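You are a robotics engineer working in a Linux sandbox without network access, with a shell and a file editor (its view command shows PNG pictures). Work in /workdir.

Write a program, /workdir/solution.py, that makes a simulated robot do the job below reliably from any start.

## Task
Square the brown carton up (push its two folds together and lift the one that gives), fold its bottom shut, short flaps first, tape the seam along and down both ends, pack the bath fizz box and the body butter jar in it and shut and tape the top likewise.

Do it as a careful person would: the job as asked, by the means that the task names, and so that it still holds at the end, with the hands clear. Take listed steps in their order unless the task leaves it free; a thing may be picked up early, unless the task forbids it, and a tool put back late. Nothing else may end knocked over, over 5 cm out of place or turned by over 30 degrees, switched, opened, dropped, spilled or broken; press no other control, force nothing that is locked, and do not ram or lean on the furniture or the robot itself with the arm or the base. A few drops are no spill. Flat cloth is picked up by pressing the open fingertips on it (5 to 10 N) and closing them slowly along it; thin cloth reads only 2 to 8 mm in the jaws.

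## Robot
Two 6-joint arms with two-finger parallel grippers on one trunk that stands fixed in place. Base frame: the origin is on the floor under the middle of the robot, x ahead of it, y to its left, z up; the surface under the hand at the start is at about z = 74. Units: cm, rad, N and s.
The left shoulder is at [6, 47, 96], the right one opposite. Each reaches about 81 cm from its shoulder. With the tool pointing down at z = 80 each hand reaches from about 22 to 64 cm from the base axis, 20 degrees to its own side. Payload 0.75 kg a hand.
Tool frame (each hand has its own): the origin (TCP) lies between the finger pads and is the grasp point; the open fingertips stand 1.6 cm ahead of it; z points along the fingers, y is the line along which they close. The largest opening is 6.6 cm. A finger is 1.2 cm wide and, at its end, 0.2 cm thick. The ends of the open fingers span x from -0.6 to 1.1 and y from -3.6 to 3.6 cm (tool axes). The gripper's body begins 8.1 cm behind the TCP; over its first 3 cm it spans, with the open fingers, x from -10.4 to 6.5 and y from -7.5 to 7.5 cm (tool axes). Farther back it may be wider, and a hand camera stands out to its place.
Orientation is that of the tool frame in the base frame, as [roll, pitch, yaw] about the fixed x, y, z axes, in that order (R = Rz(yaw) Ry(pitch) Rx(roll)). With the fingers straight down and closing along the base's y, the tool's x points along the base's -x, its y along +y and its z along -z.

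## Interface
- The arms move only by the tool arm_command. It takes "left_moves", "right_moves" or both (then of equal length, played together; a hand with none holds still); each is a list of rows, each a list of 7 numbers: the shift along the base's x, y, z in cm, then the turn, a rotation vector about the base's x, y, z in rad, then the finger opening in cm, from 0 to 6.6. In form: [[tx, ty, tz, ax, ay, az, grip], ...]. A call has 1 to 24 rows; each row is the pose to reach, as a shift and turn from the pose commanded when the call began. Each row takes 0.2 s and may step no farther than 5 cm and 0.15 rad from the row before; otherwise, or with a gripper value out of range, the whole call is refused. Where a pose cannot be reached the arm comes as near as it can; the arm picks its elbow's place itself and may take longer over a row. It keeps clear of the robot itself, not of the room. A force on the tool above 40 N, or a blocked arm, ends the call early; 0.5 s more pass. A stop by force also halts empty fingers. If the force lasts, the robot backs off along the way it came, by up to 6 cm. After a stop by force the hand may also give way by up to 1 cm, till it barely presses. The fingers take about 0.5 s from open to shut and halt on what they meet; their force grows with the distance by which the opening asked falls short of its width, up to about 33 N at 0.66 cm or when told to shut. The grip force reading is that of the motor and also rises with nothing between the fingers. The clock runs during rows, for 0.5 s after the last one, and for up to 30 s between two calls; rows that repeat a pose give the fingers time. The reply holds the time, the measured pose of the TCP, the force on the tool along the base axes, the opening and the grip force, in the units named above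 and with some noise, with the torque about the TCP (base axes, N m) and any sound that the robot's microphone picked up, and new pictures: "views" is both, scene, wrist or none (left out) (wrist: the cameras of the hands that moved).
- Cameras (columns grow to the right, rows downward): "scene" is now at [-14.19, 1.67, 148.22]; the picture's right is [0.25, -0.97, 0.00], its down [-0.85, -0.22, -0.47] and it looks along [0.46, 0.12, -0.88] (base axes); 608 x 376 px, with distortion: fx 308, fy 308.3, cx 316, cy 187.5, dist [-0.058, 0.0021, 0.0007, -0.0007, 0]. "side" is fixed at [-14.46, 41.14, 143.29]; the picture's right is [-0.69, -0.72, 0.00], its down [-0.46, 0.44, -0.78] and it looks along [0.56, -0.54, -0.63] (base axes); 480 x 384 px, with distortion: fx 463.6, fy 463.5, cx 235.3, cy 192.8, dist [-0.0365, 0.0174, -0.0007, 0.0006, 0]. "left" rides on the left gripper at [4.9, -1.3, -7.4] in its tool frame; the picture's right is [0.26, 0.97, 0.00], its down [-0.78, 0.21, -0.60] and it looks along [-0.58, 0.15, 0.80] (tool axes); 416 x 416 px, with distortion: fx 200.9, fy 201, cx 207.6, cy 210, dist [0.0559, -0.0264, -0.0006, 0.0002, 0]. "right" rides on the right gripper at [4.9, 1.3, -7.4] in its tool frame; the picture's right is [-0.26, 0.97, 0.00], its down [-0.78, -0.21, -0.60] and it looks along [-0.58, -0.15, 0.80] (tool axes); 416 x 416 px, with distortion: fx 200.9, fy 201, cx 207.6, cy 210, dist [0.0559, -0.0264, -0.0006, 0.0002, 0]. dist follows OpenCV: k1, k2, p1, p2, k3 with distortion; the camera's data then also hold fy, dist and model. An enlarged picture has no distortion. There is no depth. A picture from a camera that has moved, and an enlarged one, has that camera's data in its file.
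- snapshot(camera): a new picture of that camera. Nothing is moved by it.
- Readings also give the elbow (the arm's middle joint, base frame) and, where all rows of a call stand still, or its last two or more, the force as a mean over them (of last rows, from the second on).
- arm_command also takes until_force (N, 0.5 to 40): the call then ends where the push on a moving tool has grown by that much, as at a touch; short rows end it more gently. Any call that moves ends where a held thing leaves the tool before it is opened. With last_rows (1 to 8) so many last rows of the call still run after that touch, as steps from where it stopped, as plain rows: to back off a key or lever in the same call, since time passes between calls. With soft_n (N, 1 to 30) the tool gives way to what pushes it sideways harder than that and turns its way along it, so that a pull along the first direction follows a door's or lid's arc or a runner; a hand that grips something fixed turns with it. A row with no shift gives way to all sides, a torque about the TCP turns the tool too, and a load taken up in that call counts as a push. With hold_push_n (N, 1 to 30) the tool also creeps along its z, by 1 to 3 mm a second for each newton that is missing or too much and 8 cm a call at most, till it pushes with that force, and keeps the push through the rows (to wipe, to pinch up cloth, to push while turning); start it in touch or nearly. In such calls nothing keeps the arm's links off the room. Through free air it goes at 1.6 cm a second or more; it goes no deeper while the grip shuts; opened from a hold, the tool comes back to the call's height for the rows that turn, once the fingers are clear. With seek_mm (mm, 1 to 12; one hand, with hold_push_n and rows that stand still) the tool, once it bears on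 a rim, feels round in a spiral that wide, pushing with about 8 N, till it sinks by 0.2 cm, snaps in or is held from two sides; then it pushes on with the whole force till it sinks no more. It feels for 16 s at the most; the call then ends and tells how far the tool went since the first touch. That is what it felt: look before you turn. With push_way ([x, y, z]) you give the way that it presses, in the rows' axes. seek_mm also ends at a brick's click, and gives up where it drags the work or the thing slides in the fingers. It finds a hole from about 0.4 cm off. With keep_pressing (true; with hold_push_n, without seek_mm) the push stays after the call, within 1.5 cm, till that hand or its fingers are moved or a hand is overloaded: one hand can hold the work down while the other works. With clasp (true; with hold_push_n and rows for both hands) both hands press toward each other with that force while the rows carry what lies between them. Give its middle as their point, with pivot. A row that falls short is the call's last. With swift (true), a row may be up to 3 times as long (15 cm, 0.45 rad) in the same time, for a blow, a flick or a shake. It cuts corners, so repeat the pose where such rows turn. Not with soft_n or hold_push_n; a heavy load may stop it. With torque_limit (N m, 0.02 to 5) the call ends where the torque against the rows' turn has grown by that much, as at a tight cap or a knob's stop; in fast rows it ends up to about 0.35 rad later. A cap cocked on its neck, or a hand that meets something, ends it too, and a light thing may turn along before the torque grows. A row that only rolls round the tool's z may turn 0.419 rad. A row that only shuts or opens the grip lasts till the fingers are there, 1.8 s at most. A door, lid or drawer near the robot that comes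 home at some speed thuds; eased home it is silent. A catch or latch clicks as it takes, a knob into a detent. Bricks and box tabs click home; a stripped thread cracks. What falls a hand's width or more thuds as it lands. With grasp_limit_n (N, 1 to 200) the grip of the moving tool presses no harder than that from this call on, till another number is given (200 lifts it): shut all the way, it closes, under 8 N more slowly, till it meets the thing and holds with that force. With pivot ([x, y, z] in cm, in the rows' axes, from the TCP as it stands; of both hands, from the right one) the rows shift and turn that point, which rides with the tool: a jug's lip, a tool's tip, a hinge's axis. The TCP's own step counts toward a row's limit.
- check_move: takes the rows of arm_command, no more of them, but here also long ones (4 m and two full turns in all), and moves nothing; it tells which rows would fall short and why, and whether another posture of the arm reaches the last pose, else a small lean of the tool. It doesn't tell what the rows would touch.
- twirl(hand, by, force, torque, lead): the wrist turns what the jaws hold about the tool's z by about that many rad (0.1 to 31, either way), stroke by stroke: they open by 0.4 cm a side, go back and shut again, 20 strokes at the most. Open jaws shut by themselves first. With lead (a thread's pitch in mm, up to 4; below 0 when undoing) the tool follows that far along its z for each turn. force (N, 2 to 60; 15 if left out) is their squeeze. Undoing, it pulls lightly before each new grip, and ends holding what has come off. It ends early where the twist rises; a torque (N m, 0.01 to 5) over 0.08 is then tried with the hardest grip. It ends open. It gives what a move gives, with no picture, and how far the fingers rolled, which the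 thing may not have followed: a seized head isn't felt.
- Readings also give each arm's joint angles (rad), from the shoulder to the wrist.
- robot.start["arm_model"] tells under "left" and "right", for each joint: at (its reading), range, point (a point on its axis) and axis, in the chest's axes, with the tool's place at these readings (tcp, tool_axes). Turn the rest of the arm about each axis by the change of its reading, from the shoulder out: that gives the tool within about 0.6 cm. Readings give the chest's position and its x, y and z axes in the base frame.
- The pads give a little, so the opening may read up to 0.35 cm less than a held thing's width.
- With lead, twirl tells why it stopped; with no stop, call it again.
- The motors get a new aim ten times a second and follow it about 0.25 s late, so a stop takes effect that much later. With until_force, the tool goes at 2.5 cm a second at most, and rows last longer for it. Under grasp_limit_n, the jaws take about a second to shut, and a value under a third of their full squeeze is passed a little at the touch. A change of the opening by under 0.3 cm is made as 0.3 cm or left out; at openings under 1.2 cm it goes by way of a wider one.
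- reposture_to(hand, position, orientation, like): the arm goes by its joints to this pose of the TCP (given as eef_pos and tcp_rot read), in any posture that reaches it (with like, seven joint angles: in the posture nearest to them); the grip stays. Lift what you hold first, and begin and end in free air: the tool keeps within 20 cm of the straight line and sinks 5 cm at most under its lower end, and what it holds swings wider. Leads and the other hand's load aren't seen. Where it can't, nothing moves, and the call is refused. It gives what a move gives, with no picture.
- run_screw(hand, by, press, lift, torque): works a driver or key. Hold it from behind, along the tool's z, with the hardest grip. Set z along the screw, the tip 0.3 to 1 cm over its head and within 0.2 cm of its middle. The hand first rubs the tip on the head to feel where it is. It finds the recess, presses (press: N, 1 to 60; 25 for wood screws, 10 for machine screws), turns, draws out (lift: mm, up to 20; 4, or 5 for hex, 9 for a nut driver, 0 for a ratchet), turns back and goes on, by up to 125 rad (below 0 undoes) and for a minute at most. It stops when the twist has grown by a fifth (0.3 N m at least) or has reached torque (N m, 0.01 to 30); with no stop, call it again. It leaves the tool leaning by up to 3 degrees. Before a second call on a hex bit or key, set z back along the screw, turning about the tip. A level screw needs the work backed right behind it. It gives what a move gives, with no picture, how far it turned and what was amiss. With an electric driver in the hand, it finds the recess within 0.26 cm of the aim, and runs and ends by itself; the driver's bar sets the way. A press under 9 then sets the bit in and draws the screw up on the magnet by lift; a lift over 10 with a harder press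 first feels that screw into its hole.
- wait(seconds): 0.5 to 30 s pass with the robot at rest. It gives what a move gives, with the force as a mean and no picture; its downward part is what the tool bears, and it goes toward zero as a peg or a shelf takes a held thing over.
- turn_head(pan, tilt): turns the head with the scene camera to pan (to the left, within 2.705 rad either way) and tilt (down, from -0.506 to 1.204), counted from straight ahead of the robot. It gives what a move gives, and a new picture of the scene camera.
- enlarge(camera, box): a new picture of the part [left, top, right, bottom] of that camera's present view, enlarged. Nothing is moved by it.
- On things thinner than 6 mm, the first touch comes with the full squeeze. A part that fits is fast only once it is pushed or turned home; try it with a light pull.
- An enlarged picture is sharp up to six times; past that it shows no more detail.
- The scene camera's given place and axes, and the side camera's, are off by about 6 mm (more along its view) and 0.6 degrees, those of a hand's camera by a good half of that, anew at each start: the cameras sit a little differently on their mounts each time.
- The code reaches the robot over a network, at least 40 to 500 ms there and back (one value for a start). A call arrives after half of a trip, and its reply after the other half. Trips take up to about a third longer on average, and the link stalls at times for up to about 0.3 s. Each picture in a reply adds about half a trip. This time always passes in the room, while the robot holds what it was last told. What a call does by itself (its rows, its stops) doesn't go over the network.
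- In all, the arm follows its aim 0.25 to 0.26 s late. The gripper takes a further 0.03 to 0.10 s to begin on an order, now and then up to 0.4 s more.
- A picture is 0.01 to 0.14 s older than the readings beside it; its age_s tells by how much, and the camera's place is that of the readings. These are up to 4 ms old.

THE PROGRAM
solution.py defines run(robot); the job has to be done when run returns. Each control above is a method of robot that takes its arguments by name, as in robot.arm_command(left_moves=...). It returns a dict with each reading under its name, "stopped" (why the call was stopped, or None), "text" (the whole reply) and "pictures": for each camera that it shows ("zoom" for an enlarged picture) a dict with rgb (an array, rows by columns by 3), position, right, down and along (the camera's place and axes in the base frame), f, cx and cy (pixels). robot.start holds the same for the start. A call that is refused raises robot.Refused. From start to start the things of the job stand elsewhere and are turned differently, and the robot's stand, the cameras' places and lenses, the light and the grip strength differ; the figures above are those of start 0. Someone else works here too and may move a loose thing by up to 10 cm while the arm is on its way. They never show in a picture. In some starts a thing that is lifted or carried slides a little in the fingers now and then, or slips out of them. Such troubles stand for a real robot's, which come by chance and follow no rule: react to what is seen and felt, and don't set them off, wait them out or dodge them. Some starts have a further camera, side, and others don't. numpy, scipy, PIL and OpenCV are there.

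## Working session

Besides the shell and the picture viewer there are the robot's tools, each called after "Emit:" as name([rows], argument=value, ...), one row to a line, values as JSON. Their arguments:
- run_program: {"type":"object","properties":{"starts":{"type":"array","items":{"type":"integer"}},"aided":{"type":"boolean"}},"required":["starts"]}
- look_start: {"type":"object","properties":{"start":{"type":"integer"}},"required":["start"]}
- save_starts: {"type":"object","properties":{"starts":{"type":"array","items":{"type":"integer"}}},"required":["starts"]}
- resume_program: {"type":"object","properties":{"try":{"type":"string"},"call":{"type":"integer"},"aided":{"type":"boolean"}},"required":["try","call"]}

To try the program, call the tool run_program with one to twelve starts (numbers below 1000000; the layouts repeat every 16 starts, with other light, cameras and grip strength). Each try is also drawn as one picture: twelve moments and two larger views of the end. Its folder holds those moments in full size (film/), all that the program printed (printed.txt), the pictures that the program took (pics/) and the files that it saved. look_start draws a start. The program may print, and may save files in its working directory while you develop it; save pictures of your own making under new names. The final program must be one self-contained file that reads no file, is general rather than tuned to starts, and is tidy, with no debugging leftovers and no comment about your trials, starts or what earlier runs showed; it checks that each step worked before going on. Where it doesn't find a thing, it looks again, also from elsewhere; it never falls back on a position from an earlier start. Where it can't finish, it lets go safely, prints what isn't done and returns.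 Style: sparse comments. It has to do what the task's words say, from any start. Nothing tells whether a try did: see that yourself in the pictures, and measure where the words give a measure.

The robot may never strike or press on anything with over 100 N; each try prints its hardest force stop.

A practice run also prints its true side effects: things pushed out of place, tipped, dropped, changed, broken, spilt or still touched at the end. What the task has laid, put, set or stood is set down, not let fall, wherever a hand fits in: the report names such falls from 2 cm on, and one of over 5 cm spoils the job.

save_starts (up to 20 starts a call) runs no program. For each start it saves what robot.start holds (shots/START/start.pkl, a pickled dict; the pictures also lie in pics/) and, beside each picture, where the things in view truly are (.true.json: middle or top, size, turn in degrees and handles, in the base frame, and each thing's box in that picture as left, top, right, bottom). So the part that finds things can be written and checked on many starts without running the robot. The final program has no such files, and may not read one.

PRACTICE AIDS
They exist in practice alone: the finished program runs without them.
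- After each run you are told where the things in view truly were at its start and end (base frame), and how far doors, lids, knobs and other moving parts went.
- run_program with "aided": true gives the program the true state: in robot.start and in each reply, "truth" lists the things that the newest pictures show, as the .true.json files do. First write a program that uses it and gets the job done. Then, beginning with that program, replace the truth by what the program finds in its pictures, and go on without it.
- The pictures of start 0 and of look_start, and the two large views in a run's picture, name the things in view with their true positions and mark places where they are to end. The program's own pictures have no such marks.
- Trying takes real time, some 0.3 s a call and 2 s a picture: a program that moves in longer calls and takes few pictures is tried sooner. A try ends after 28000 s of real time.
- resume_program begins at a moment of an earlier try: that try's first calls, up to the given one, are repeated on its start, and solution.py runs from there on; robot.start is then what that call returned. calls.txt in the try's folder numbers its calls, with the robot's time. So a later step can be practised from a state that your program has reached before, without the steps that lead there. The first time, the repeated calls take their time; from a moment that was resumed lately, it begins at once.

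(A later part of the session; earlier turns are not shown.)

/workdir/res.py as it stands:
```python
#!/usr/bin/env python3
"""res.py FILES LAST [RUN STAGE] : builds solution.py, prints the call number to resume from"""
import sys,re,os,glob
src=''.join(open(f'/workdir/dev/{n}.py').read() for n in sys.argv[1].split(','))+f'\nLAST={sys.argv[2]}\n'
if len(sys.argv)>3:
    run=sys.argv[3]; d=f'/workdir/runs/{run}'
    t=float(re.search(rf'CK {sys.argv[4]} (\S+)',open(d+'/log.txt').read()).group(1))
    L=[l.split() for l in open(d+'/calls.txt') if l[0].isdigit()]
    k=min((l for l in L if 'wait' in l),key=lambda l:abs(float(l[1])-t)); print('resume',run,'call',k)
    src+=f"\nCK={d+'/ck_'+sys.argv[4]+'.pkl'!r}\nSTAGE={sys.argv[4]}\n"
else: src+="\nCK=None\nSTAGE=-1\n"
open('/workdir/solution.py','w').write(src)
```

```bash
cd /workdir && sed -n 381,730p dev/job.py
```

```text
    def turn_over(self):
        goal = Carton(vec(37, np.clip(self.span[1] - 14, -6, -4), TABLE), -18, TOP_UP)
        self.carton = seen('carton', self.eyes.carton(self.carton) or self.eyes.carton(goal))
        self.roll_over(BOTTOM_UP, goal, vec(1, 0, 0), 17, {'left': (30, 25, 25, 48), 'right': (-12, -9, 15, 20)}, 19)

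    def splay(self):
        """Bends the long flaps outward, so that they stay out of the way."""
        c = self.look(loose=(8, 8, 0, 0))

        def hands(angle, up=0.0):
            return {h: raised(on_long_flap(c, h, angle, 22, off=-0.6), up) for h in HANDS}

        if max(c.flaps[:2]) < -35:
            return
        self.fly(hands(20, 7))
        check_unmoved(c, self.look())
        self.both(hands(20))
        self.rig.settle(*HANDS)
        self.both(*map(hands, range(0, -106, -15)), speed=7)
        self.both(hands(-80), hands(-50, 1), hands(-50, 9), speed=12)
        self.park()
        if max(self.look((-50, -50, 0, 0), (15, 15, 0, 0)).flaps[:2]) > -35:
            raise Trouble('a long flap does not stay out')

    def fold_short_flaps(self):
        """Ends with a left fingertip on each of them."""
        rig, c = self.rig, self.look(loose=(4, 4, 10, 10))
        self.fly({'left': on_end(c, 'left', -13, 3, 13), 'right': on_end(c, 'right', 12.7, -4, 11, 1, 12)})
        check_unmoved(c, self.look())
        self.both({'left': on_end(c, 'left', -13, -0.5, 0.3), 'right': on_end(c, 'right', 12.7, -0.5, 5.9, 1, 12)})
        rig.settle(*HANDS)
        self.path('left', on_end(c, 'left', -11, -0.5, 0), speed=4)
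        self.path('right', *[on_far_flap(c, a) for a in (0, 15, 30, 45, 60, 75, 90, 100)], speed=5)
        self.path('left', on_end(c, 'left', -11.8, -0.5, 1), on_end(c, 'left', -11.8, -0.3, 5.9), speed=8)
        self.path('left', *[on_near_flap(c, a) for a in range(0, 91, 15)], speed=5)
        self.path('left', *[on_end(c, 'left', u, 2.3, up) for u, up in ((-3.6, -0.9), (-2.4, -2), (-1.3, -3.1))], speed=4)
        self.path('right', on_end(c, 'right', 7, -1, 3, 5.6), on_end(c, 'right', 9, -8, 10, 5.6), speed=8)
        self.fly({'right': raised(astride(c, -50, 40, 4.5, 12, -2), 3)})
        if min(self.look((*c.flaps[:2], 95, 103), (4, 4, 20, 20)).flaps[2:]) < 45:
            raise Trouble('a short flap is not down')

    def fold_right_flap(self):
        """The right hand takes it by its far end, and stays on it."""
        rig, c = self.rig, self.look(loose=(0, 10, 0, 0))
        start = c.flaps[1]
        self.fly({'right': raised(astride(c, start, -start, 4.5, 12, -2), 2)})
        self.path('right', astride(c, start, -start, 4.5, 10, -2))
        rig.settle('right')
        self.path('right', astride(c, start, -start, 4.5, ahead=-2), speed=6)
        self.path('right', astride(c, start, -start, 0, ahead=0.18), grasp_limit_n=4)
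        self.pause(1)
        self.path('right', *[astride(c, a, np.interp(a, (-90, -10, 42), (90, 10, -8)), 0, ahead=0.18)
                             for a in np.linspace(start, 42, 9)], speed=6)
        self.path('right', astride(c, 45, 0, 3.5, 5.5), grasp_limit_n=200, speed=3)
        self.path('right', *[astride(c, a, tilt, 3.5, r) for a, tilt, r in
                             ((55, 12, 5.4), (65, 24, 5.3), (78, 35, 5.2), (90, 35, 5))], speed=5)
        self.path('right', astride(c, 90, 35, 3.5, 5, 0.8), speed=3)
        if self.look((c.flaps[0], 85, 90, 90), (4, 15, 0, 0)).flaps[1] < 45:
            raise Trouble('the right flap is not down')
        self.path('left', on_end(c, 'left', -2, 2.5, 0), on_end(c, 'left', -3, 4, 9), speed=8)

    def fold_left_flap(self):
        self.fly({'left': raised(on_last_flap(self.carton, -62, r=10), 6)})
        c = self.look(loose=(10, 4, 0, 0))
        self.path('left', on_last_flap(c, -75, r=9.5))
        self.path('left', *[on_last_flap(c, a) for a in range(-75, 91, 15)], speed=6)
        self.path('left', raised(on_last_flap(c, 90), -1), speed=3)
        if self.look((88, 88, 90, 90), (15, 4, 0, 0)).flaps[0] < 45:
            raise Trouble('the left flap is not down')
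        self.pinned = True
        self.path('right', astride(c, 90, 35, 3.5, 5, -3), astride(c, 90, 35, 3.5, 0, -12), speed=10)
        self.park('right')

    def pin(self):
        """Sees to it that the left hand keeps both long flaps down."""
        if not self.pinned or min(self.look(loose=(6, 6, 0, 0)).flaps[:2]) < 65:
            self.retreat('left')
            c = self.look(loose=(15, 15, 0, 0))
            self.fly({'left': raised(on_last_flap(c, 90), 9)})
            self.rig.settle('left')
            self.path('left', raised(on_last_flap(c, 90), -1), speed=4)
            self.pinned = True
        return self.look((90, 90, 90, 90))

    def gauge(self):
        """Measures how the gun sits in the right hand."""
        self.held = seen('gun in the hand', self.eyes.held_gun(self.rig.pos('right'), self.rig.rot('right')))

    def on_handle(self, gun, pitch, up=0.0, grip=0.0):
        """The right hand on the gun's handle, which is raised while the head rests on the table."""
        origin, G = gun
        head, q = vec(24, 0, -2.9), self.rig.arm['right'].ik(origin + G @ GRIP, G @ frame(-Z, x=X), 1, 0.3)
        roll = 0 if q is None else np.sign(q[5]) * np.interp(abs(q[5]), (2.6, 3), (0, 10))
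        p = origin + G @ (head + turn(Y, pitch) @ (GRIP - head))
        return p + up * Z, G @ frame(turn(X, roll * np.interp(pitch, (0, 15), (1, 0.4))) @ -Z, x=X), grip

    def swing_gun(self, roll):
        """Turns the hanging gun round, clear of everything, till the last joint is near this angle."""
        arm = self.rig.arm['right']
        q = arm.ik(SWING, DOWN)
        self.path('right', *[(*arm.fk(np.r_[q[:5], k]), 0) for k in np.linspace(arm.q[5], roll, 4)[1:]],
                  free=True, **FAST)

    def look_for_gun(self):
        """A gun that someone has moved has its place there from then on."""
        gun = seen('tape gun', self.eyes.gun(self.gun))
        if self.gun and np.linalg.norm(gun[0] - self.gun[0]) > 3:
            self.gun_place = gun
        self.gun = gun
        return gun

    def take_gun(self):
        """A light grip lets the gun tip till its handle bears on the hand; then it sits firmly."""
        rig, arm = self.rig, self.rig.arm['right']
        self.fly({'right': ASIDE})
        gun = self.look_for_gun()
        p, R, _ = above = self.on_handle(gun, 0, 16, 5.5)
        q = arm.ik(p, R, 1, 0.3)
        if q is None:
            raise Trouble('the tape gun is out of reach')
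        self.fly({'right': (*arm.fk((arm.q + q) / 2), 5.5)})
        self.fly({'right': above})
        self.path('right', self.on_handle(gun, 0, 6, 5.5))
        rig.settle('right')
        if not self.eyes.gun_stays(gun):
            raise Trouble('the tape gun has been moved')
        self.gun = None
        self.path('right', self.on_handle(gun, 0, 0, 5.5), speed=6)
        self.path('right', self.on_handle(gun, 0), grasp_limit_n=14)
        self.pause(1)
        if rig.opening('right') < 1.5:
            raise Trouble('the handle is not in the hand')
        self.held = -TIPPED @ HELD_AT, TIPPED
        self.path('right', *[self.on_handle(gun, pitch) for pitch in range(10, 51, 10)], speed=6)
        arm.load = 3.5, self.held[0] + TIPPED @ vec(10, 1.5, 0)
        self.path('right', self.on_handle(gun, 50, 3), speed=4)
        self.path('right', self.on_handle(gun, 50, 4), grasp_limit_n=200, speed=2)
        p, R, _ = self.on_handle(gun, 50, 10)
        self.path('right', (p, R, 0), (SWING, R, 0))

    def lay_gun_down(self):
        rig, (origin, G) = self.rig, self.gun_place
        gun = origin + G @ X * (GRIP + self.held[1].T @ self.held[0])[0] * -0.8, G
        above = self.on_handle(gun, 50, 12)
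        self.swing_gun(rig.arm['right'].ik(*above[:2], 1, 0.3)[5])
        self.fly({'right': above})
        self.path('right', self.on_handle(gun, 50, 3))
        rig.settle('right')
        self.path('right', self.on_handle(gun, 50), speed=4)
        rig.arm['right'].load = None
        self.path('right', *[self.on_handle(gun, pitch) for pitch in range(40, -1, -10)], speed=6)
        self.path('right', self.on_handle(gun, 0, -0.5), *[self.on_handle(gun, 0, -0.5, 5.5)] * 2)
        self.path('right', self.on_handle(gun, 0, 16, 5.5))
        self.fly({'right': ASIDE})

    def put_gun_back(self):
        if not self.rig.arm['right'].load:
            self.take_gun()
        self.lay_gun_down()
        origin, G = self.gun = seen('tape gun', self.eyes.gun(self.gun_place))
        off = origin - self.gun_place[0] + (G - self.gun_place[1]) @ vec(9, 0, 0)
        if np.linalg.norm(off) > 4 or G[:, 0] @ self.gun_place[1][:, 0] < 0.93:
            raise Trouble('the tape gun is not back in its place')

    def tape(self):
        """Runs the gun up the far end, along the seam and down the near end."""
        rig = self.rig
        if not rig.arm['right'].load:
            self.take_gun()
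        self.swing_gun(-1.5)
        c = self.pin()

        def roller(u, up, lean, v=0.0):
            R = turn(Z, c.yaw) @ turn(Y, 90 - lean) @ turn(X, 90) @ self.held[1].T
            return c.at(u, v, up) - R @ (self.held[0] + self.held[1] @ ROLLER), R, 0

        def run(*points, speed=3):
            self.path('right', *[roller(*point) for point in points], speed=speed)

        def place(*point):
            rig.settle('right')
            self.gauge()
            run(point)
            rig.settle('right')

        def on_wall(side, u, heights, lean):
            """The torque at the wrist tells how hard the roller presses."""
            for up in heights:
                run((side * u, up, lean, 0.6 * side))
                missing = 0.95 + side * vec(*rig.read['right_ft_torque']) @ c.V
                if missing > 0 and (side < 0 or up > heights[0]):
                    u -= min(2.5 * missing, 0.8)
                    run((side * u, up, lean, 0.6 * side))
                yield listen()

        def on_top(up, *points):
            for u, lean in points:
                run((u, up, lean), speed=4)
                up += np.clip(rig.lag('right')[2] - 1.8, -0.8, 0.8)
                if rig.lag('right') @ c.U > 2:
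                    raise Trouble('the roller has caught')
            return up

        def steady(u, up):
            return tip_at(c.at(u, 5.3, up), turn(c.U, -40) @ frame(turn(c.V, 5) @ -Z, x=-c.U), 0)

        def listen():
            heard, rig.heard = rig.heard, ''
            return heard

        clear = 95 - c.at(0, 0, 0)[2]
        self.fly({'right': roller(12, clear, 3, -24)})
        self.gauge()
        run((14.5, 3, 3, -12), (14.5, -4.8, 3), speed=10)
        place(14, -5, 3, 0.3)
        listen()
        sounds = [*on_wall(1, 8.7, (-5, -2.8, 0.2), 0)]
        run((11, 0.9, 2), (11.5, 3.8, 6))
        self.gauge()
        run((9.9, 3.4, 3))
        up = on_top(0, (9.9, 2), (7, 1), (2, 0))
        sounds.append(listen())
        self.pinned = False
        rig.shift('left', 3 * Z, speed=6)
        self.path('left', tip_at(c.at(-6, 3, 4), frame(turn(c.V, -10) @ -Z, x=-c.U), 0), steady(-5, 4), steady(1, 3))
        self.path('left', steady(1, -1.2), speed=4)
        up = on_top(up, (-4, 2), (-10, 6))
        run((-11.3, up + 0.3, 10), (-12.8, 1, 15), (-14, 1.5, 30))
        sounds.append(listen())
        run((-14, 0.5, 42), speed=5)
        place(-13.3, -0.2, 42, -0.4)
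        sounds += on_wall(-1, 9.3, (-0.2, -2, -4.4), 42)
        run((-13.5, -4, 40), (-15, 4, 35), speed=6)
        self.path('left', steady(1, 3), raised(steady(1, 3), 6))
        self.park('left')
        run((-10, max(4, clear - 5), 25, -4), (4, clear, 0, -20), speed=14)
        self.gauge()
        c = self.look(loose=(6, 6, 0, 0))
        unbroken = 'rip' in sounds[0] + sounds[1] and 'snap' not in ''.join(sounds[2:6])
        if not unbroken or min(c.flaps[:2]) < 70 or not self.eyes.taped(c):
            raise Trouble('the strip of tape is not whole')
        self.carton = replace(c, flaps=(90, 90, 90, 90))

    def pick(self, name, good, tilt, off):
        """Takes a thing by its top with the left hand, which leans back by `tilt`."""
        rig, arm = self.rig, self.rig.arm['left']
        away = unit((good.top - arm.shoulder) * (1, 1, 0))
        way = turn(Z, 60) @ away if name == 'jar' else heading(good.yaw) * np.sign(heading(good.yaw) @ away)
        behind = 2.5 * way * (name == 'jar')
        p = good.top - 0.6 * Z + off * way
        self.fly({'left': (p + 16 * Z, leaning(way, tilt), 6.6)})
        self.path('left', (p + 4 * Z - behind, None, None))
        rig.settle('left')
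        error = seen(name, self.eyes.close_up(name, good)).top - good.top
        p += error - way * (error @ way) * (name == 'box') - error[2] / 2 * Z
        self.path('left', (p + 3.5 * Z - behind, None, None), speed=4)
        rig.settle('left')
        self.path('left', (p - behind, None, None), (p, None, None), speed=4)
        self.path('left', (None, None, 0), grasp_limit_n=12)
        self.pause(0.5)
        if rig.opening('left') < 4:
            raise Trouble(f'the {name} is not in the hand')
        arm.load, self.picked_at = (1.5, np.zeros(3)), (p, arm.R, 0)
        self.path('left', (vec(*p[:2], 97), None, None), speed=10)

    def release(self):
        self.rig.arm['left'].load = None
        self.path('left', (None, None, min(6.6, self.rig.opening('left') + 1.2)), grasp_limit_n=200)

    def pack(self, name, tilt, off, u, v, slide):
        rig, c = self.rig, self.look(loose=(4, 4, 4, 4))

        def inside(du, dv, up):
            return c.at(u + off + du, v + dv, up - 8.3 + self.goods[name].height), leaning(c.U, tilt), None

        if not rig.arm['left'].load:
            if self.eyes.packed(name, c):
                return
            good = self.look_for(name)
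            if abs((good.top - c.mid) @ c.U) < 10 and abs((good.top - c.mid) @ c.V) < 7:
                return
            self.pick(name, good, tilt, off)
        self.path('left', inside(0, 4 - v, 18))
        rig.settle('left')
        c = self.look()
        self.path('left', inside(0, 0, 6), speed=8)
        self.path('left', inside(0, 0, 0.3), inside(slide, 0, 0), speed=4)
        self.release()
        self.path('left', inside(0, 0, 6), speed=6)
        self.path('left', inside(-1, 4 - v, 16))
        self.park('left')
        if not self.eyes.packed(name, self.look()):
            raise Trouble(f'the {name} is not in the carton')

    def pack_box(self):
        self.pack('box', 18, 1.8, -2.4, -2.3, -0.8)

    def pack_jar(self):
        self.pack('jar', 30, 0, 6.3, 2, 0.3)

    def let_go(self):
        """Sets down what the hands still hold, and clears them away."""
        self.retreat(*HANDS)
        if self.rig.arm['right'].load:
            self.lay_gun_down()
        if self.rig.arm['left'].load:
            self.path('left', raised(self.picked_at, 18))
            self.path('left', self.picked_at, speed=5)
            self.release()
            self.retreat('left')

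    def steps(self):
        """What is to be done: the goal, a step toward it, and the hands that back off if it goes wrong."""
        def shut(end):
            return [(f'fold the {end} shut', self.splay, HANDS),
                    (f'fold the {end} shut', self.fold_short_flaps, HANDS),
                    (f'fold the {end} shut', self.fold_right_flap, ['right']),
                    (f'fold the {end} shut', self.fold_left_flap, ['left']),
                    (f'tape the {end}', self.tape, ['right']),
                    ('put the tape gun back', self.put_gun_back, ['right'])]

        return [('find the things', self.survey, HANDS),
                ('square the carton up', self.square_up, HANDS),
                ('stand it bottom up', self.stand_up, HANDS),
                *shut('bottom'),
                ('turn it over', self.turn_over, HANDS),
                ('open the top', self.splay, HANDS),
                ('pack the bath fizz box', self.pack_box, ['left']),
                ('pack the body butter jar', self.pack_jar, ['left']),
                *shut('top')]


def run(robot):
    job = Job(robot)
    steps = job.steps()
    for i, (_, step, hands) in enumerate(steps):
        try:
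            job.persist(step, hands)
        except (Trouble, robot.Refused) as trouble:
            print(f'Stopped: {trouble}. Not done:', ', '.join(dict.fromkeys(goal for goal, *_ in steps[i:])))
            with suppress(Trouble, robot.Refused):
                job.let_go()
            return
    print('The carton is packed and taped.')
```

```bash
cd /workdir && cat dev/vision.py
```

```text
PLATE = vec(-24, 17.77, 60.36, 83.3)


def backproject(cam, pixel, z):
    """Where the ray through a pixel meets a level plane."""
    xy = (np.asarray(pixel, float) - (cam['cx'], cam['cy'])) / cam['f']
    xy = xy / (1 + cam.get('dist', [0])[0] * np.sum(xy ** 2, -1, keepdims=True))
    ray = cam['along'] + xy[..., :1] * cam['right'] + xy[..., 1:] * cam['down']
    return cam['position'] + ray * (z - cam['position'][2]) / np.minimum(ray[..., 2:], -0.01)


def remounted(cam, error, head):
    """The camera as it truly sits, given its mount's error in the axes of the head's picture."""
    C = np.column_stack([head['right'], head['down'], head['along']])
    R = expm(C @ error[3:] / 100)
    return {**cam, 'position': cam['position'] + C @ error[:3], **{k: R @ cam[k] for k in ('right', 'down', 'along')}}


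def plate_edges(plate):
    """Points on the free edges of the plate that the arms stand on, with the outward direction."""
    rear, front, side, top = plate
    points = [((front, y, top), X) for y in np.linspace(-34, 34, 50)]
    points += [((rear, s * y, top), -X) for y in np.linspace(10, 55, 25) for s in (1, -1)]
    points += [((x, s * side, top), s * Y) for x in np.linspace(-21, -2, 25) for s in (1, -1)]
    return np.array(points, float).transpose(1, 0, 2)


def edge_marks(cam, seen_from, reach):
    """Where the plate's colour ends, searched across each expected edge."""
    points, out = plate_edges(PLATE)
    pixels = project(seen_from, points)
    along = project(seen_from, points + np.cross(Z, out)) - pixels
    normals = along[:, ::-1] * (-1, 1) / np.linalg.norm(along, axis=1, keepdims=True)
    normals *= np.sign(np.sum(normals * (project(seen_from, points + out) - pixels), 1, keepdims=True))
    steps = np.arange(-reach - 2, reach + 2.1, 0.25)
    grid = (pixels[:, None] + steps[:, None] * normals[:, None]).astype(np.float32)
    strips = cv2.remap(cv2.GaussianBlur(cam['rgb'].astype(np.float32), (0, 0), 0.6), grid, None, cv2.INTER_LINEAR)
    change = np.linalg.norm(strips - strips[:, :8].mean(1, keepdims=True), axis=2)
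    slope = np.maximum(change[:, 6:] - change[:, :-6], 0) * (np.maximum.accumulate(change, 1)[:, :-6] < 22)
    peak = slope ** 4
    marks = pixels + normals * (peak @ steps[3:-3] / (peak.sum(1) + 1e-9))[:, None]
    inside = np.all((grid > 2) & (grid < vec(*cam['rgb'].shape[1::-1]) - 3), axis=(1, 2))
    return marks, normals, inside & (slope.max(1) > 18) & ((points - cam['position']) @ cam['along'] > 20)


def mount_error(pictures):
    error, points = np.zeros(6), plate_edges(PLATE)[0]
    for reach in (12, 4):
        found = [edge_marks(cam, remounted(cam, error, cam), reach) for cam in pictures]

        def misses(e):
            return np.concatenate([np.sum((project(remounted(cam, e, cam), points) - marks) * normals, 1)[good]
                                   for cam, (marks, normals, good) in zip(pictures, found)] + [e / 5])

        error = least_squares(misses, error, loss='soft_l1', f_scale=0.3).x
    return error, np.median(np.abs(misses(error)))


def ramp(x, edge, width):
    return np.clip((x - edge) / width, -1, 1)


def log_colours(rgb):
    return np.log(cv2.GaussianBlur(rgb.astype(np.float32), (0, 0), 0.9) + 6)


def table_colour(cam):
    """The colour of the table, which is the least red thing there, as this camera sees it."""
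    points = np.array([(x, y, TABLE) for x in range(22, 57) for y in range(-45, 36)])
    u, v = project(cam, points[(points - cam['position']) @ cam['along'] > 15]).astype(int).T
    inside = (u >= 0) & (v >= 0) & (u < cam['rgb'].shape[1]) & (v < cam['rgb'].shape[0])
    logs = log_colours(cam['rgb'])[v[inside], u[inside]]
    logs = logs[logs[:, 1] > np.median(logs[:, 1]) - 0.4]
    red = logs[:, 0] - logs[:, 1]
    return np.median(logs[red < np.percentile(red, 15) + 0.05], axis=0)


class Picture:
    """Compares models, which are lists of (material, corners of a convex part), with a picture."""

    def __init__(self, cam, table):
        self.cam = cam
        r, g, b = np.moveaxis(log_colours(cam['rgb']) - table, 2, 0)
        red, yellow, light = r - g, g - b, np.maximum(np.maximum(r, b) - 0.15, g)
        warm = np.minimum(ramp(red, 0.16, 0.05), ramp(yellow, 0, 0.05))
        scarlet = np.minimum(ramp(red - 0.6 * np.maximum(yellow, 0), 0.5, 0.1), ramp(yellow, -0.27, 0.05))
        lit = yellow + 0.3 * np.minimum(light, 0)
        gold = np.minimum(np.minimum(warm, -scarlet), np.maximum(ramp(lit - red / 4, 0.35, 0.08), ramp(lit - red, 0.02, 0.05)))
        pale = np.minimum(np.minimum(ramp(red - yellow, 0.13, 0.05), -ramp(yellow, 0.01, 0.04)), -scarlet)
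        robot = (light < -0.4) & (pale > -0.5) & (red < 0.3) | (light < -1.7)

        def rating(shows, hides):
            """1 where a pixel shows the material, 0 where it shows what may hide it, else down to -1."""
            return np.where(robot | hides, 0, shows).astype(np.float32)

        self.light, self.hue = light, np.dstack([red, yellow])
        self.rating = {'card': rating(warm, scarlet > 0),
                       'red': rating(scarlet, False),
                       'tape': rating(np.maximum(gold, np.minimum(warm, -0.15)), scarlet > 0),
                       'jar': rating(np.maximum(gold, np.minimum(np.maximum(warm, pale), -0.3)), False),
                       'box': rating(pale, gold > 0)}

    def cover(self, model, grown=1.0):
        """The ratings of the pixels that the model covers; later parts hide earlier ones."""
        pixels = project(self.cam, np.concatenate([corners for _, corners in model]))
        pixels += (grown - 1) * (pixels - pixels.mean(0))
        size = self.cam['rgb'].shape[1::-1]
        low, high = (np.clip(edge, 0, size).astype(int) for edge in (pixels.min(0), pixels.max(0) + 2))
        if np.any(high <= low):
            return np.zeros(0)
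        canvas, materials = np.zeros((high - low)[::-1], np.uint8), list(self.rating)
        pixels = np.clip((pixels - low) * 16, -1e5, 1e5).astype(np.int32)
        for material, corners in model:
            part, pixels = pixels[:len(corners)], pixels[len(corners):]
            cv2.fillConvexPoly(canvas, cv2.convexHull(part), materials.index(material) + 1 if material else 0, shift=4)
        return np.concatenate([self.rating[m][low[1]:high[1], low[0]:high[0]][canvas == materials.index(m) + 1]
                               for m in {m for m, _ in model if m}])

    def fit(self, model, start, spread, trust=15, rounds=24):
        """Evolves the model's parameters to the best match, drawn to `start` by `trust`."""
        scale = np.diag(spread)[:, np.nonzero(spread)[0]]
        rng, at, shape = np.random.default_rng(0), np.zeros(scale.shape[1]), np.eye(scale.shape[1])

        def score(x):
            return self.cover(model(*(start + scale @ x))).sum() - trust * x @ x

        for _ in range(rounds):
            steps = rng.standard_normal((12 + 3 * len(at), len(at))) @ shape.T
            steps = np.r_[steps, -steps]
            best = steps[np.argsort([-score(at + step) for step in steps])[:len(steps) // 5]]
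            at += best.mean(0)
            shape = np.linalg.cholesky(0.4 * shape @ shape.T + 0.6 * best.T @ best / len(best))
        return start + scale @ at

    def match(self, model):
        """The shares of the model's outline that the picture bears out and denies, and of its fringe that looks alike."""
        inner, outer = self.cover(model), self.cover(model, 1.25)
        shown = np.sum(inner > 0.5)
        return vec(shown, np.sum(inner < -0.7), (np.sum(outer > 0.5) - shown) / 0.56) / max(len(inner), 1)

    def sample(self, values, points):
        pixels = project(self.cam, points).astype(np.float32)
        return cv2.remap(values, pixels, None, cv2.INTER_LINEAR, borderMode=cv2.BORDER_REPLICATE)

    def blobs(self, material, z, width, rightmost=-70):
        """Middles of the patches of a material on the table that are at least so many cm wide, largest first."""
        points = backproject(self.cam, np.dstack(np.indices(self.light.shape)[::-1]), z)
        green = (np.abs(self.hue).max(2) < 0.05) & np.all(np.abs(points[..., :2] - (37, -12)) < (21, 58), 2)
        green = cv2.erode(green.astype(np.uint8), np.ones((5, 5)))
        if not green.any():
            return []
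        table = cv2.fillConvexPoly(green, cv2.convexHull(cv2.findNonZero(green)), 1)
        kernel = np.ones((int(width * self.cam['f'] / 100),) * 2)
        mask = cv2.morphologyEx(table * (self.rating[material] > 0) * (points[..., 1] > rightmost), cv2.MORPH_CLOSE, kernel)
        n, labels = cv2.connectedComponents(cv2.morphologyEx(mask, cv2.MORPH_OPEN, kernel))
        return [patch.mean(0) for patch in sorted((points[labels == k] for k in range(1, n)), key=len, reverse=True)]


def block(xs, ys, zs):
    return np.array([(x, y, z) for x in xs for y in ys for z in zs], float)


def drum(x, y, radius, zs):
    return np.array([(x, y, z) + radius * heading(a) for a in range(0, 360, 15) for z in zs])


def placed(model, p, R):
    return [(material, p + corners @ R.T) for material, corners in model]


GOODS = {'box': (block((-6.25, 6.25), (-2.4, 2.4), (-5, 0)), 5.0), 'jar': (drum(0, 0, 2.8, (-5.4, 0)), 5.4)}
GUN = [(None, np.r_[drum(12.9, 2.6, 5.6, (-2.7,)), block((4, 24), (-3, 2), (-2.7,))]),
       ('red', block((-5.9, 6.8), (-1, 1.2), (-1.55, 1.55))),
       ('tape', np.r_[block((17.7,), (5.1,), (-2.4, 2.4)), block((22.4,), (-4,), (-2.4, 2.4))]),
       ('tape', drum(23.5, -3.4, 1.2, (-2.4, 2.4))),
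       ('tape', drum(12.9, 2.6, 5.4, (-2.4, 2.4))),
       ('red', drum(12.9, 2.6, 3.6, (2.4,)))]


def gun_model(p, R, eye):
    return placed(GUN if (eye - p) @ R[:, 2] > 0 else GUN[1:-1] + GUN[:1], p, R)


def good_model(name):
    return lambda x, y, yaw, top: placed([(name, GOODS[name][0])], vec(x, y, top), turn(Z, yaw))


def flat_model(x, y, yaw, rise):
    low = block((-18.1, 3), (-11.7, 11.7), (0.2,))
    high = block((-3, 18.1), (-11.7, 11.7), (0.8 + max(rise, 0),))
    return placed([('card', np.r_[low, high, high - (0, 0, 0.6)])], vec(x, y, TABLE), turn(Z, yaw))


def carton_model(c):
    if c.roll == LYING:
        long, short, tube = turn(c.U, c.skew) @ Z, c.V, c.U
        mid = c.mid + (10.68 * long[2] + 0.2) * Z
    else:
        long, short, tube = c.U, heading(c.yaw + 90 + c.skew), Z
        mid = c.at(0, 0, -3.9)
    model = []
    for out, along, angle, (far, half, hinge) in zip((short, -short, long, -long), (long, long, short, short), c.flaps,
                                                     2 * [(7.85, 10.7, 4.3)] + 2 * [(10.85, 7.7, 3.9)]):
        wall, ends = mid + far * out, np.array([[-half], [half]]) * along
        inside, up = swept(angle, 7.6, 0)
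        foot, crease = wall - (4.5 if c.roll == TOP_UP else hinge + 7.6) * tube, wall + hinge * tube
        tip = crease - (inside + 0.15) * out + up * tube
        model += [('card', np.r_[foot + ends, crease + ends]), ('card', np.r_[crease + 0.97 * ends, tip + 0.97 * ends])]
    if c.roll == TOP_UP:
        model.append(('card', c.mid + block((-10.7, 10.7), (-7.7, 7.7), (0.6,)) @ np.array([long, short, tube])))
    return model


class Eyes:
    """Finds the things of the job with the head's camera. What is not found comes back as None."""

    def __init__(self, rig):
        self.rig = rig
        self.error = self.table = self.head = self.last = None

    def shot(self, reply, name):
        return self.rig.take(reply)['pictures'][name]

    def turn_head(self, pan=0.0, tilt=0.85):
        self.head = self.shot(self.rig.robot.turn_head(pan=pan, tilt=tilt), 'scene')
        return self.head

    def calibrate(self):
        self.error = mount_error([self.turn_head(pan, 1.2) for pan in (0.7, -0.7, 0.0)] + [self.turn_head()])[0]
        self.table = {'scene': table_colour(self.head),
                      'left': table_colour(self.shot(self.rig.robot.snapshot(camera='left'), 'left'))}

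    def picture(self, cam):
        return Picture(remounted(cam, self.error, self.head), self.table['scene'])

    def zoom(self, point, half):
        size = vec(*self.head['rgb'].shape[1::-1])
        half = min(half * self.head['f'] / ((point - self.head['position']) @ self.head['along']), size[1] / 2)
        mid = np.clip(project(self.head, point), half, size - half)
        box = np.r_[mid - half, mid + half].astype(int).tolist()
        return self.picture(self.shot(self.rig.robot.enlarge(camera='scene', box=box), 'zoom'))

    def find(self, model, guess, spread, yaws, limits, patch):
        """Fits a model, whose parameters begin with x, y and yaw: at the guess, anywhere, and with the head turned."""
        def best(picture, starts, scale, *options):
            fits = [picture.fit(model, start, np.multiply(spread, scale), *options) for start in starts]
            return sorted(fits, key=lambda found: -picture.cover(model(*found)).sum())

        def turned(start):
            return [vec(*start[:2], start[2] + yaw, *guess[3:]) for yaw in yaws]

        def refine(start):
            corners = np.concatenate([part for _, part in model(*start)])
            self.last = picture = self.zoom((corners.min(0) + corners.max(0)) / 2, 9 + np.ptp(corners, axis=0).max() / 2.5)
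            found = picture.fit(model, start, spread)
            if np.linalg.norm(found[:2] - start[:2]) > 2.5 or abs(found[2] - start[2]) > 10 or not fits(found):
                found = best(picture, turned(found), 1.5, 4)[0]
            return found if fits(found) else None

        def fits(found):
            shown, denied, fringe = self.last.match(model(*found))
            return shown > limits[0] and denied < limits[1] and fringe < 0.35

        found = None if np.isnan(guess[0]) else refine(guess)
        for pan in (0.0, 0.35, -0.35):
            if found is None:
                whole = self.picture(self.turn_head(pan))
                for blob in whole.blobs(*patch)[:4]:
                    if found is None:
                        rough = np.r_[2, 2, 2, np.zeros(len(guess) - 3)]
                        found = refine(best(whole, turned(vec(*blob[:2], guess[2])), rough, 2, 9)[0])
                if pan:
                    self.turn_head()
        return found

    def flat(self, guess=None):
        start = vec(*guess.mid[:2], guess.yaw, 0) if guess else vec(np.nan, np.nan, 0, 0)
        found = self.find(flat_model, start, (2, 2, 8, 0.1), (0, 45, 90, 135), (0.5, 0.06), ('card', TABLE, 4))
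        if found is None:
            return None
        x, y, yaw, rise = found
        slots = [self.last.sample(self.last.light, vec(x, y, TABLE + 0.8 + max(rise, 0)) + (
            block(side * np.linspace(2, 4, 21), (-10, -8, -6, 6, 8, 10), (0,)) @ turn(Z, yaw).T).reshape(21, 6, 3))
                 for side in (-1, 1)]
        depths = [np.mean(np.median(s, 0) - s.min(0)) for s in slots]
        return Flat(vec(x, y, TABLE), wrap(yaw + 180 * (depths[1] > depths[0])))

    def carton(self, guess, loose=(0, 0, 0, 0)):
        """`loose` tells by how many degrees each flap may be off the guess."""
        def carton(x, y, yaw, skew, *flaps):
            return Carton(vec(x, y, TABLE), yaw, guess.roll, skew, flaps)

        soft = guess.roll != TOP_UP and guess.flaps[2] < 45
        found = self.find(lambda *x: carton_model(carton(*x)),
                          vec(*guess.mid[:2], guess.yaw, guess.skew * soft, *guess.flaps), (1.5, 1.5, 6, 6 * soft, *loose),
                          (-60, -30, 0, 30, 60), (0.25, 0.13), ('card', TABLE + 10, 4))
        return None if found is None else carton(*found)

    def gun(self, guess=None):
        """The gun on the table, as the place of its handle and its axes."""
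        def pose(x, y, yaw):
            return vec(x, y, TABLE + 2.9), turn(Z, yaw)

        start = vec(*guess[0][:2], bearing(guess[1][:, 0])) if guess else vec(np.nan, np.nan, 0)
        found = self.find(lambda *x: placed(GUN, *pose(*x)), start, (1.5, 1.5, 8), range(0, 360, 45), (0.35, 0.12),
                          ('red', TABLE + 3.5, 1.5))
        return None if found is None else pose(*found)

    def gun_stays(self, gun):
        return self.zoom(gun[0] + gun[1] @ vec(9, 1.5, 0), 19).match(placed(GUN, *gun))[1] < 0.2

    def held_gun(self, p, R):
        """The gun in a hand at this pose, in the hand's axes."""
        def pose(*x):
            G = TIPPED @ expm(np.radians(x[3:]))
            return TIPPED @ x[:3] - G @ HELD_AT, G

        def model(*x):
            origin, G = pose(*x)
            return gun_model(p + R @ origin, R @ G, self.head['position'])

        picture = self.zoom(p + R @ TIPPED @ vec(5, 1.5, 0), 19)
        for wider in (1, 3):
            found = picture.fit(model, np.zeros(6), (wider, 0.3, 0.4 * wider, 2.5, 4 * wider, 2), 70)
            shown, denied, _ = picture.match(model(*found))
            if shown > 0.3 and denied < 0.12:
                return pose(*found)

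    def good(self, name, guess=None):
        height = GOODS[name][1]
        start = vec(*guess.top[:2], guess.yaw, guess.top[2]) if guess else vec(np.nan, np.nan, 0, TABLE + 0.9 + height)
        found = self.find(good_model(name), start, (0.8, 0.8, 8 * (name == 'box'), 0),
                          (0, 45, 90, 135) if name == 'box' else (0,), (0.25, 0.2), (name, TABLE + 4, 1.4, -25))
        return None if found is None else Good(vec(*found[:2], found[3]), found[2], height)

    def close_up(self, name, guess):
        """A thing under the left hand, placed as that hand reads places."""
        cam = self.shot(self.rig.robot.snapshot(camera='left'), 'left')
        picture, model = Picture(cam, self.table['left']), good_model(name)
        found = picture.fit(model, vec(*guess.top[:2], guess.yaw, guess.top[2]), (1, 1, 3 * (name == 'box'), 0.4), 100)
        shown, denied, _ = picture.match(model(*found))
        if shown > 0.35 and denied < 0.25 and np.linalg.norm(found[:2] - guess.top[:2]) < 2.5:
            return Good(vec(*found[:2], found[3]), found[2], guess.height)

    def packed(self, name, c):
        """Whether the thing's top shows inside the open carton."""
        picture = self.zoom(c.at(0, 0, 0), 21)
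        points = np.array([[c.at(u, v, -2.6) for u in np.arange(-3, 10, 0.5)] for v in np.arange(-6.5, 7, 0.5)])
        shown = (picture.sample(picture.rating[name], points) > 0) & (picture.sample(picture.light, points) > -0.3)
        return shown.sum() >= 8

    def taped(self, c):
        """Whether a strip shows on both sides of the seam and down the near end."""
        picture = self.zoom(c.at(0, 0, -3), 21)
        places = [(u, 0.8) for u in range(-9, 10, 2)] + [(-10.9, -1), (-10.9, -2)]
        hues = picture.sample(picture.hue, [[c.at(u, v, h) for v in (-0.6, 0.6, -6, -5, 5, 6)] for u, h in places])
        contrast = np.linalg.norm(hues[:, :2] - np.median(hues[:, 2:], 1, keepdims=True), axis=2)
        return np.sum(contrast < 0.045) < 3 and contrast[-2:].min() > 0.1
```

```bash
cd /workdir && cat dev/hooks.py
```

```text
import json, pickle, os, sys, re, traceback
np.set_printoptions(precision=2, suppress=True, linewidth=160)
MOCK='mock' in os.getcwd()
def log(*a):
    with open('log.txt','a') as f: print(*a, file=f)
def truth(g): return {t['name']:t for t in g.read.get('truth') or []}
def fmt(v,d=1): return ','.join(f'{x:.{d}f}' for x in v)
WALLS=('front','right','back','left')
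def parts_model(c,R,th,fl):
    d=vec(np.cos(th),0,np.sin(th)); n=vec(-np.sin(th),0,np.cos(th)); out={}
    for w,mid,inw,h in(('front',-7.525*d,Z,4.3),('back',7.525*d,-Z,4.3),('right',10.5*X,n,3.9),('left',-10.5*X,-n,3.9)):
        m=mid-0.175*inw
        out['brown carton'+('' if w=='front' else f' {w} wall'),'centre']=m
        for e,s in(('top',1),('bottom',-1)):
            f=np.radians(fl.get((w,e),0)); p=m+s*h*Y
            out[f'brown carton {w} {e} flap','pivot']=p; out[f'brown carton {w} {e} flap','centre']=p+3.8*(s*Y*np.cos(f)+inw*np.sin(f))
    return {k:c+R@v for k,v in out.items()}
class CT: pass
def carton_truth(T):
    fl={(w,e):T[f'brown carton {w} {e} flap']['now'] for w in WALLS for e in('top','bottom') if f'brown carton {w} {e} flap' in T}
    ths=[T[f'brown carton {w} wall']['now'] if w!='back' else 180-T['brown carton back wall']['now'] for w in WALLS[1:] if f'brown carton {w} wall' in T]
    best=None
    for th in ([np.mean(ths)] if ths else range(0,136,1)):
        M=parts_model(np.zeros(3),np.eye(3),np.radians(th),fl); K=[k for k in M if k[0] in T and k[1] in T[k[0]]]
        if len(K)<3: return None
        A=np.array([M[k] for k in K]); B=np.array([T[k[0]][k[1]] for k in K]); a,b=A.mean(0),B.mean(0)
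        r,e=Rot.align_vectors(B-b,A-a)
        if best is None or e<best[0]: best=(e,th,r.as_matrix(),b-r.as_matrix()@a)
    t=CT(); t.err,t.th,t.R,t.c=best; t.fl=fl; return t
def true_carton(T):
    t=carton_truth(T)
    if t is None: return None
    top=t.R[:,1]; mid=vec(t.c[0],t.c[1],TABLE)
    if abs(top[2])<0.7: return Carton(mid,bearing(top),LYING,90-t.th)
    U=t.R[:,0]*np.sign(t.R[0,0]); V=np.cross(Z,U); e='top' if top[2]>0 else 'bottom'
    short=t.R@vec(np.cos(np.radians(t.th)),0,np.sin(np.radians(t.th))); s=np.sign(short@V)
    order=(('back','front') if s>0 else ('front','back'))+(('right','left') if t.R[0,0]>0 else ('left','right'))
    return Carton(mid,bearing(U),TOP_UP if top[2]>0 else BOTTOM_UP,wrap(bearing(short*s)-bearing(V)),tuple(t.fl.get((w,e),np.nan) for w in order))
def gun_truth(T,R0):
    from scipy.optimize import least_squares
    t=T.get('red tape gun')
    if not t: return None
    c,o=vec(*t['centre']),vec(*t['handles'][0])
    def res(w):
        R=expm(w)@R0; dy=(np.arctan2(R[1,0],R[0,0])-np.radians(t['yaw'])+np.pi)%(2*np.pi)-np.pi
        return np.r_[(R@vec(9.34,1.70,0)-(c-o))/0.05, dy*np.hypot(*R[:2,0])/0.006, (np.arccos(np.clip(R[2,2],-1,1))-np.radians(t['tilt']))/0.006, w/0.2]
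    R=expm(least_squares(res,np.zeros(3)).x)@R0
    return (o+c-R@vec(9.34,1.70,0))/2, R
JOB=[None]
def caller():
    f=sys._getframe(2); names=[]
    while f:
        if f.f_code.co_name not in('move','path','both','fly','go','shift','run','swing','<lambda>','park','logged','look','gauge','view','carry','place','rolls','on_wall','on_top','look_flat','look_for','look_for_gun') and f.f_locals.get('self') is not None and not names:
            if isinstance(f.f_locals['self'],Job): return f'{f.f_code.co_name}:{f.f_lineno-getattr(Job,f.f_code.co_name,f).__code__.co_firstlineno if hasattr(Job,f.f_code.co_name) else 0}'
        f=f.f_back
    return '?'
def cstate(g,tag='',hands=HANDS):
    T=truth(g); t=carton_truth(T); out=f"{tag} t={g.read['clock']:.0f} "; job=JOB[0]; c=None
    if t:
        c=true_carton(T); out+=f"c={fmt(t.c)} y{c.yaw:.0f} th={t.th:.0f} "
        tilt=np.degrees(np.arcsin(np.clip(t.R[2,1],-1,1)))
        if c.roll==LYING: out+=f"e1z={t.R[2,0]:.2f} "
        else: out+='F['+' '.join('-' if np.isnan(f) else f'{f:.0f}' for f in c.flaps)+'] '
        if 1.5<abs(tilt)<88.5: out+=f'pitch={tilt:.0f} '
    for h in hands:
        p=g.tip(h)
        if c and c.roll!=LYING: p=(p-c.at(0,0,0))@np.column_stack([c.U,c.V,Z])
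        out+=f"| {h[0]} {fmt(p)} e={fmt(g.lag(h))} F={fmt(g.force(h),0)} "
        if g.arm[h].grip==0 and g.opening(h)>0.15: out+=f'o={g.opening(h):.1f}/{g.read[h+"_gripper_force"]:.0f} '
    if job and g.arm['right'].load and g.opening('right')>1 and g.arm['right'].grip==0:
        m=gun_truth(T,g.rot('right')@job.held[1])
        if m and c:
            F=np.column_stack([c.U,c.V,Z]); est=g.pos('right')+g.rot('right')@(job.held[0]+job.held[1]@ROLLER); r=m[0]+m[1]@ROLLER
            out+=f"| roller {fmt((r-c.at(0,0,0))@F)} d={fmt((r-est)@F)} lean={np.degrees(np.arctan2(m[1][:,0]@c.U,-m[1][2,0])):.0f} T={vec(*g.read['right_ft_torque'])@c.V:.2f} f={fmt(g.force('right')@F,0)} "
    if 'pack' in tag:
        for n in('bath fizz box','body butter jar'):
            if n in T and c: out+=f"| {n[-3:]} {fmt((vec(*T[n]['centre'])-c.at(0,0,0))@np.column_stack([c.U,c.V,Z]))} t{T[n]['tilt']} "
    log(out+(' STOP '+g.read['stopped'][11:90] if g.read['stopped'] else '')+''.join(' SHORT '+str(v)[:110] for k,v in g.read.items() if 'out of reach' in k)+''.join(f' {k}={v}' for k,v in g.read.items() if k=='heard'))
    with open('truth.jsonl','a') as fo: fo.write(json.dumps({'tag':tag,'t':g.read['clock'],'truth':g.read.get('truth'),'aim':{h:[g.arm[h].p.tolist(),g.arm[h].R.tolist()] for h in HANDS},'sent':{h:[v.tolist() for v in g.arm[h].sent] for h in HANDS},'r':{k:v for k,v in g.read.items() if k not in('pictures','truth','arm_model','text')}})+'\n')
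_move=Rig.move
def logged(self,paths,*a,**k):
    ok=_move(self,paths,*a,**k); cstate(self,caller(),tuple(paths)); return ok
Rig.move=logged
def plain(o):
    if isinstance(o,dict) and set(o)<={'box','jar'}: return {k:plain(v) for k,v in o.items()}
    if isinstance(o,(Carton,Flat,Good)): return ('@'+type(o).__name__,dict(o.__dict__))
    return o
def unplain(o):
    if isinstance(o,dict) and set(o)<={'box','jar'}: return {k:unplain(v) for k,v in o.items()}
    if isinstance(o,tuple) and len(o)==2 and isinstance(o[0],str) and o[0][:1]=='@': return globals()[o[0][1:]](**o[1])
    return o
def record(g,kind,cam,**more):
    n=len([f for f in os.listdir('.') if f.startswith('look_')])
    cv2.imwrite(f'img_{n:03d}.png',cam['rgb'][...,::-1],[cv2.IMWRITE_PNG_COMPRESSION,1])
    pickle.dump({'kind':kind,'tag':caller(),'cam':{k:v for k,v in cam.items() if k!='rgb'},'truth':truth(g),'read':{k:v for k,v in g.read.items() if k not in('pictures','truth','arm_model','text')},**{k:plain(v) for k,v in more.items()}},open(f'look_{n:03d}.pkl','wb'))
def save_ck(job,name):
    g=job.rig; g.take(g.robot.wait(seconds=0.5))
    pickle.dump({'arm':{h:dict(g.arm[h].__dict__) for h in HANDS},'cams':g.cams,'read':g.read,'job':{k:plain(v) for k,v in job.__dict__.items() if k not in('rig','eyes')},'eyes':{k:plain(v) for k,v in job.eyes.__dict__.items() if k not in('rig','last')}},open(f'ck_{name}.pkl','wb'))
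    log(f"CK {name} {g.read['clock']}")
def load_ck(robot,path):
    d=pickle.load(open(path,'rb')); g=Rig.__new__(Rig); g.robot=robot; g.read=robot.start if 'left_eef_pos' in robot.start and not MOCK else d['read']; g.cams=d['cams']; g.arm={}; g.heard=''
    for h in HANDS:
        g.arm[h]=Arm.__new__(Arm); g.arm[h].__dict__.update(d['arm'][h])
        if isinstance(g.arm[h].load,np.ndarray): g.arm[h].load=None
        if MOCK: robot.q[h]=g.arm[h].q; robot.cmd[h]=g.arm[h].sent
    job=Job.__new__(Job); job.rig=g; job.eyes=Eyes(g); job.__dict__.update({k:unplain(v) for k,v in d['job'].items()}); job.eyes.__dict__.update({k:unplain(v) for k,v in d['eyes'].items()})
    return job
def watch(name,err):
    f=getattr(Eyes,name)
    def g(self,*a,**k):
        self.rig.note=(name,a); r=f(self,*a,**k)
        try: e=err(self.rig,truth(self.rig),r,*a) if r is not None and truth(self.rig) else ''
        except Exception as x: e='?'
        log(f'SEE {name} {caller()} {"NONE" if r is None else r if isinstance(r,(bool,np.bool_)) else fmt(np.r_[r.mid[:2],r.yaw,r.skew,r.flaps],0) if isinstance(r,Carton) else ""} err {e} m={fmt(LASTM[0],2)}'); return r
    setattr(Eyes,name,g)
LASTM=[()]
if not MOCK:
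    _match=Picture.match
    def match(self,m): LASTM[0]=_match(self,m); return LASTM[0]
    Picture.match=match
    _shot=Eyes.shot
    def shot(self,reply,name):
        cam=_shot(self,reply,name); n=getattr(self.rig,'note',('?',())); record(self.rig,n[0],cam,name=name,args=[plain(a) for a in n[1]],head={k:v for k,v in (self.head or {}).items() if k!='rgb'},error=self.error,table=self.table); return cam
    Eyes.shot=shot
    def e_carton(g,T,r,*a):
        t=true_carton(T); return fmt(np.r_[(r.mid-t.mid)[:2],r.yaw-t.yaw,abs(r.skew)-abs(t.skew)])+' F'+fmt(np.subtract(r.flaps,t.flaps),0)+('' if t.roll==r.roll else ' WRONG ROLL')
    def e_flat(g,T,r,*a): t=carton_truth(T); return fmt(np.r_[(r.mid-t.c)[:2],wrap(r.yaw-bearing(t.R[:,0]))])
    def e_gun(g,T,r,*a): o,R=gun_truth(T,r[1]); return fmt(np.r_[r[0]-o,wrap(bearing(r[1][:,0])-bearing(R[:,0]))])
    def e_held(g,T,r,p,Q):
        o,R=gun_truth(T,Q@r[1]); V=unit(-R[:,2]*(1,1,0)); return fmt((p+Q@(r[0]+r[1]@ROLLER)-o-R@ROLLER)@np.column_stack([np.cross(V,Z),V,Z]))+' grip '+fmt(-r[1].T@r[0]-HELD_AT)+' rot '+fmt(np.degrees(logm(TIPPED.T@r[1])),0)
    def e_good(g,T,r,n,*a): t=T[{'box':'bath fizz box','jar':'body butter jar'}[n]]; return fmt(np.r_[r.top[:2]-t['centre'][:2],r.top[2]-t['foot_top_z'][1]])
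    for n,e in(('carton',e_carton),('flat',e_flat),('gun',e_gun),('held_gun',e_held),('good',e_good),('close_up',e_good),('gun_stays',lambda *a:''),('taped',lambda *a:''),('packed',lambda *a:'')): watch(n,e)
_retreat=Job.retreat
def retreat(self,*hands):
    e=sys.exc_info()[1]
    if e: log('RETRY',traceback.format_exc()[-500:]); print(f"retry t={self.rig.read['clock']:.0f}",traceback.extract_tb(e.__traceback__)[1].name,str(e)[:70])
    _retreat(self,*hands)
Job.retreat=retreat
def run(robot):
    job=load_ck(robot,CK) if CK else Job(robot); JOB[0]=job
    for i,(_,step,hands) in enumerate(job.steps()):
        if i<=STAGE or i>LAST: continue
        log(f'== {i} {step.__name__}')
        try: job.persist(step,hands)
        except Exception as e:
            log('FAILED',traceback.format_exc()[-900:]); print('FAILED in',i,step.__name__,repr(e)[:150])
            if MOCK: raise
            return
        save_ck(job,str(i))
    print('done')
if MOCK:
    _drag=Job.drag
    def drag(self,flat,goal,angle):
        _drag(self,flat,goal,angle); self.eyes.moved=(goal,flat.yaw+angle)
    Job.drag=drag
    Job.squeeze=lambda self,hands,across,first,last,pinch:(self.both(hands((first+last)/2)),(first+last)/2)[1]
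    _lift=Job.lift_fold; Job.lift_fold=lambda self,*a:(_lift(self,*a),self.both({h:tip_at(a[0].mid+SIDE[h]*17.2*Y+(0.3 if h=="left" else 7)*Z,inward(h,0,20),0) for h in HANDS}),True)[2]
```

```bash
cd /workdir && ./res.py core,things,vision,job,hooks 99 && python3 -m py_compile solution.py && echo ok
```

```text
ok
```

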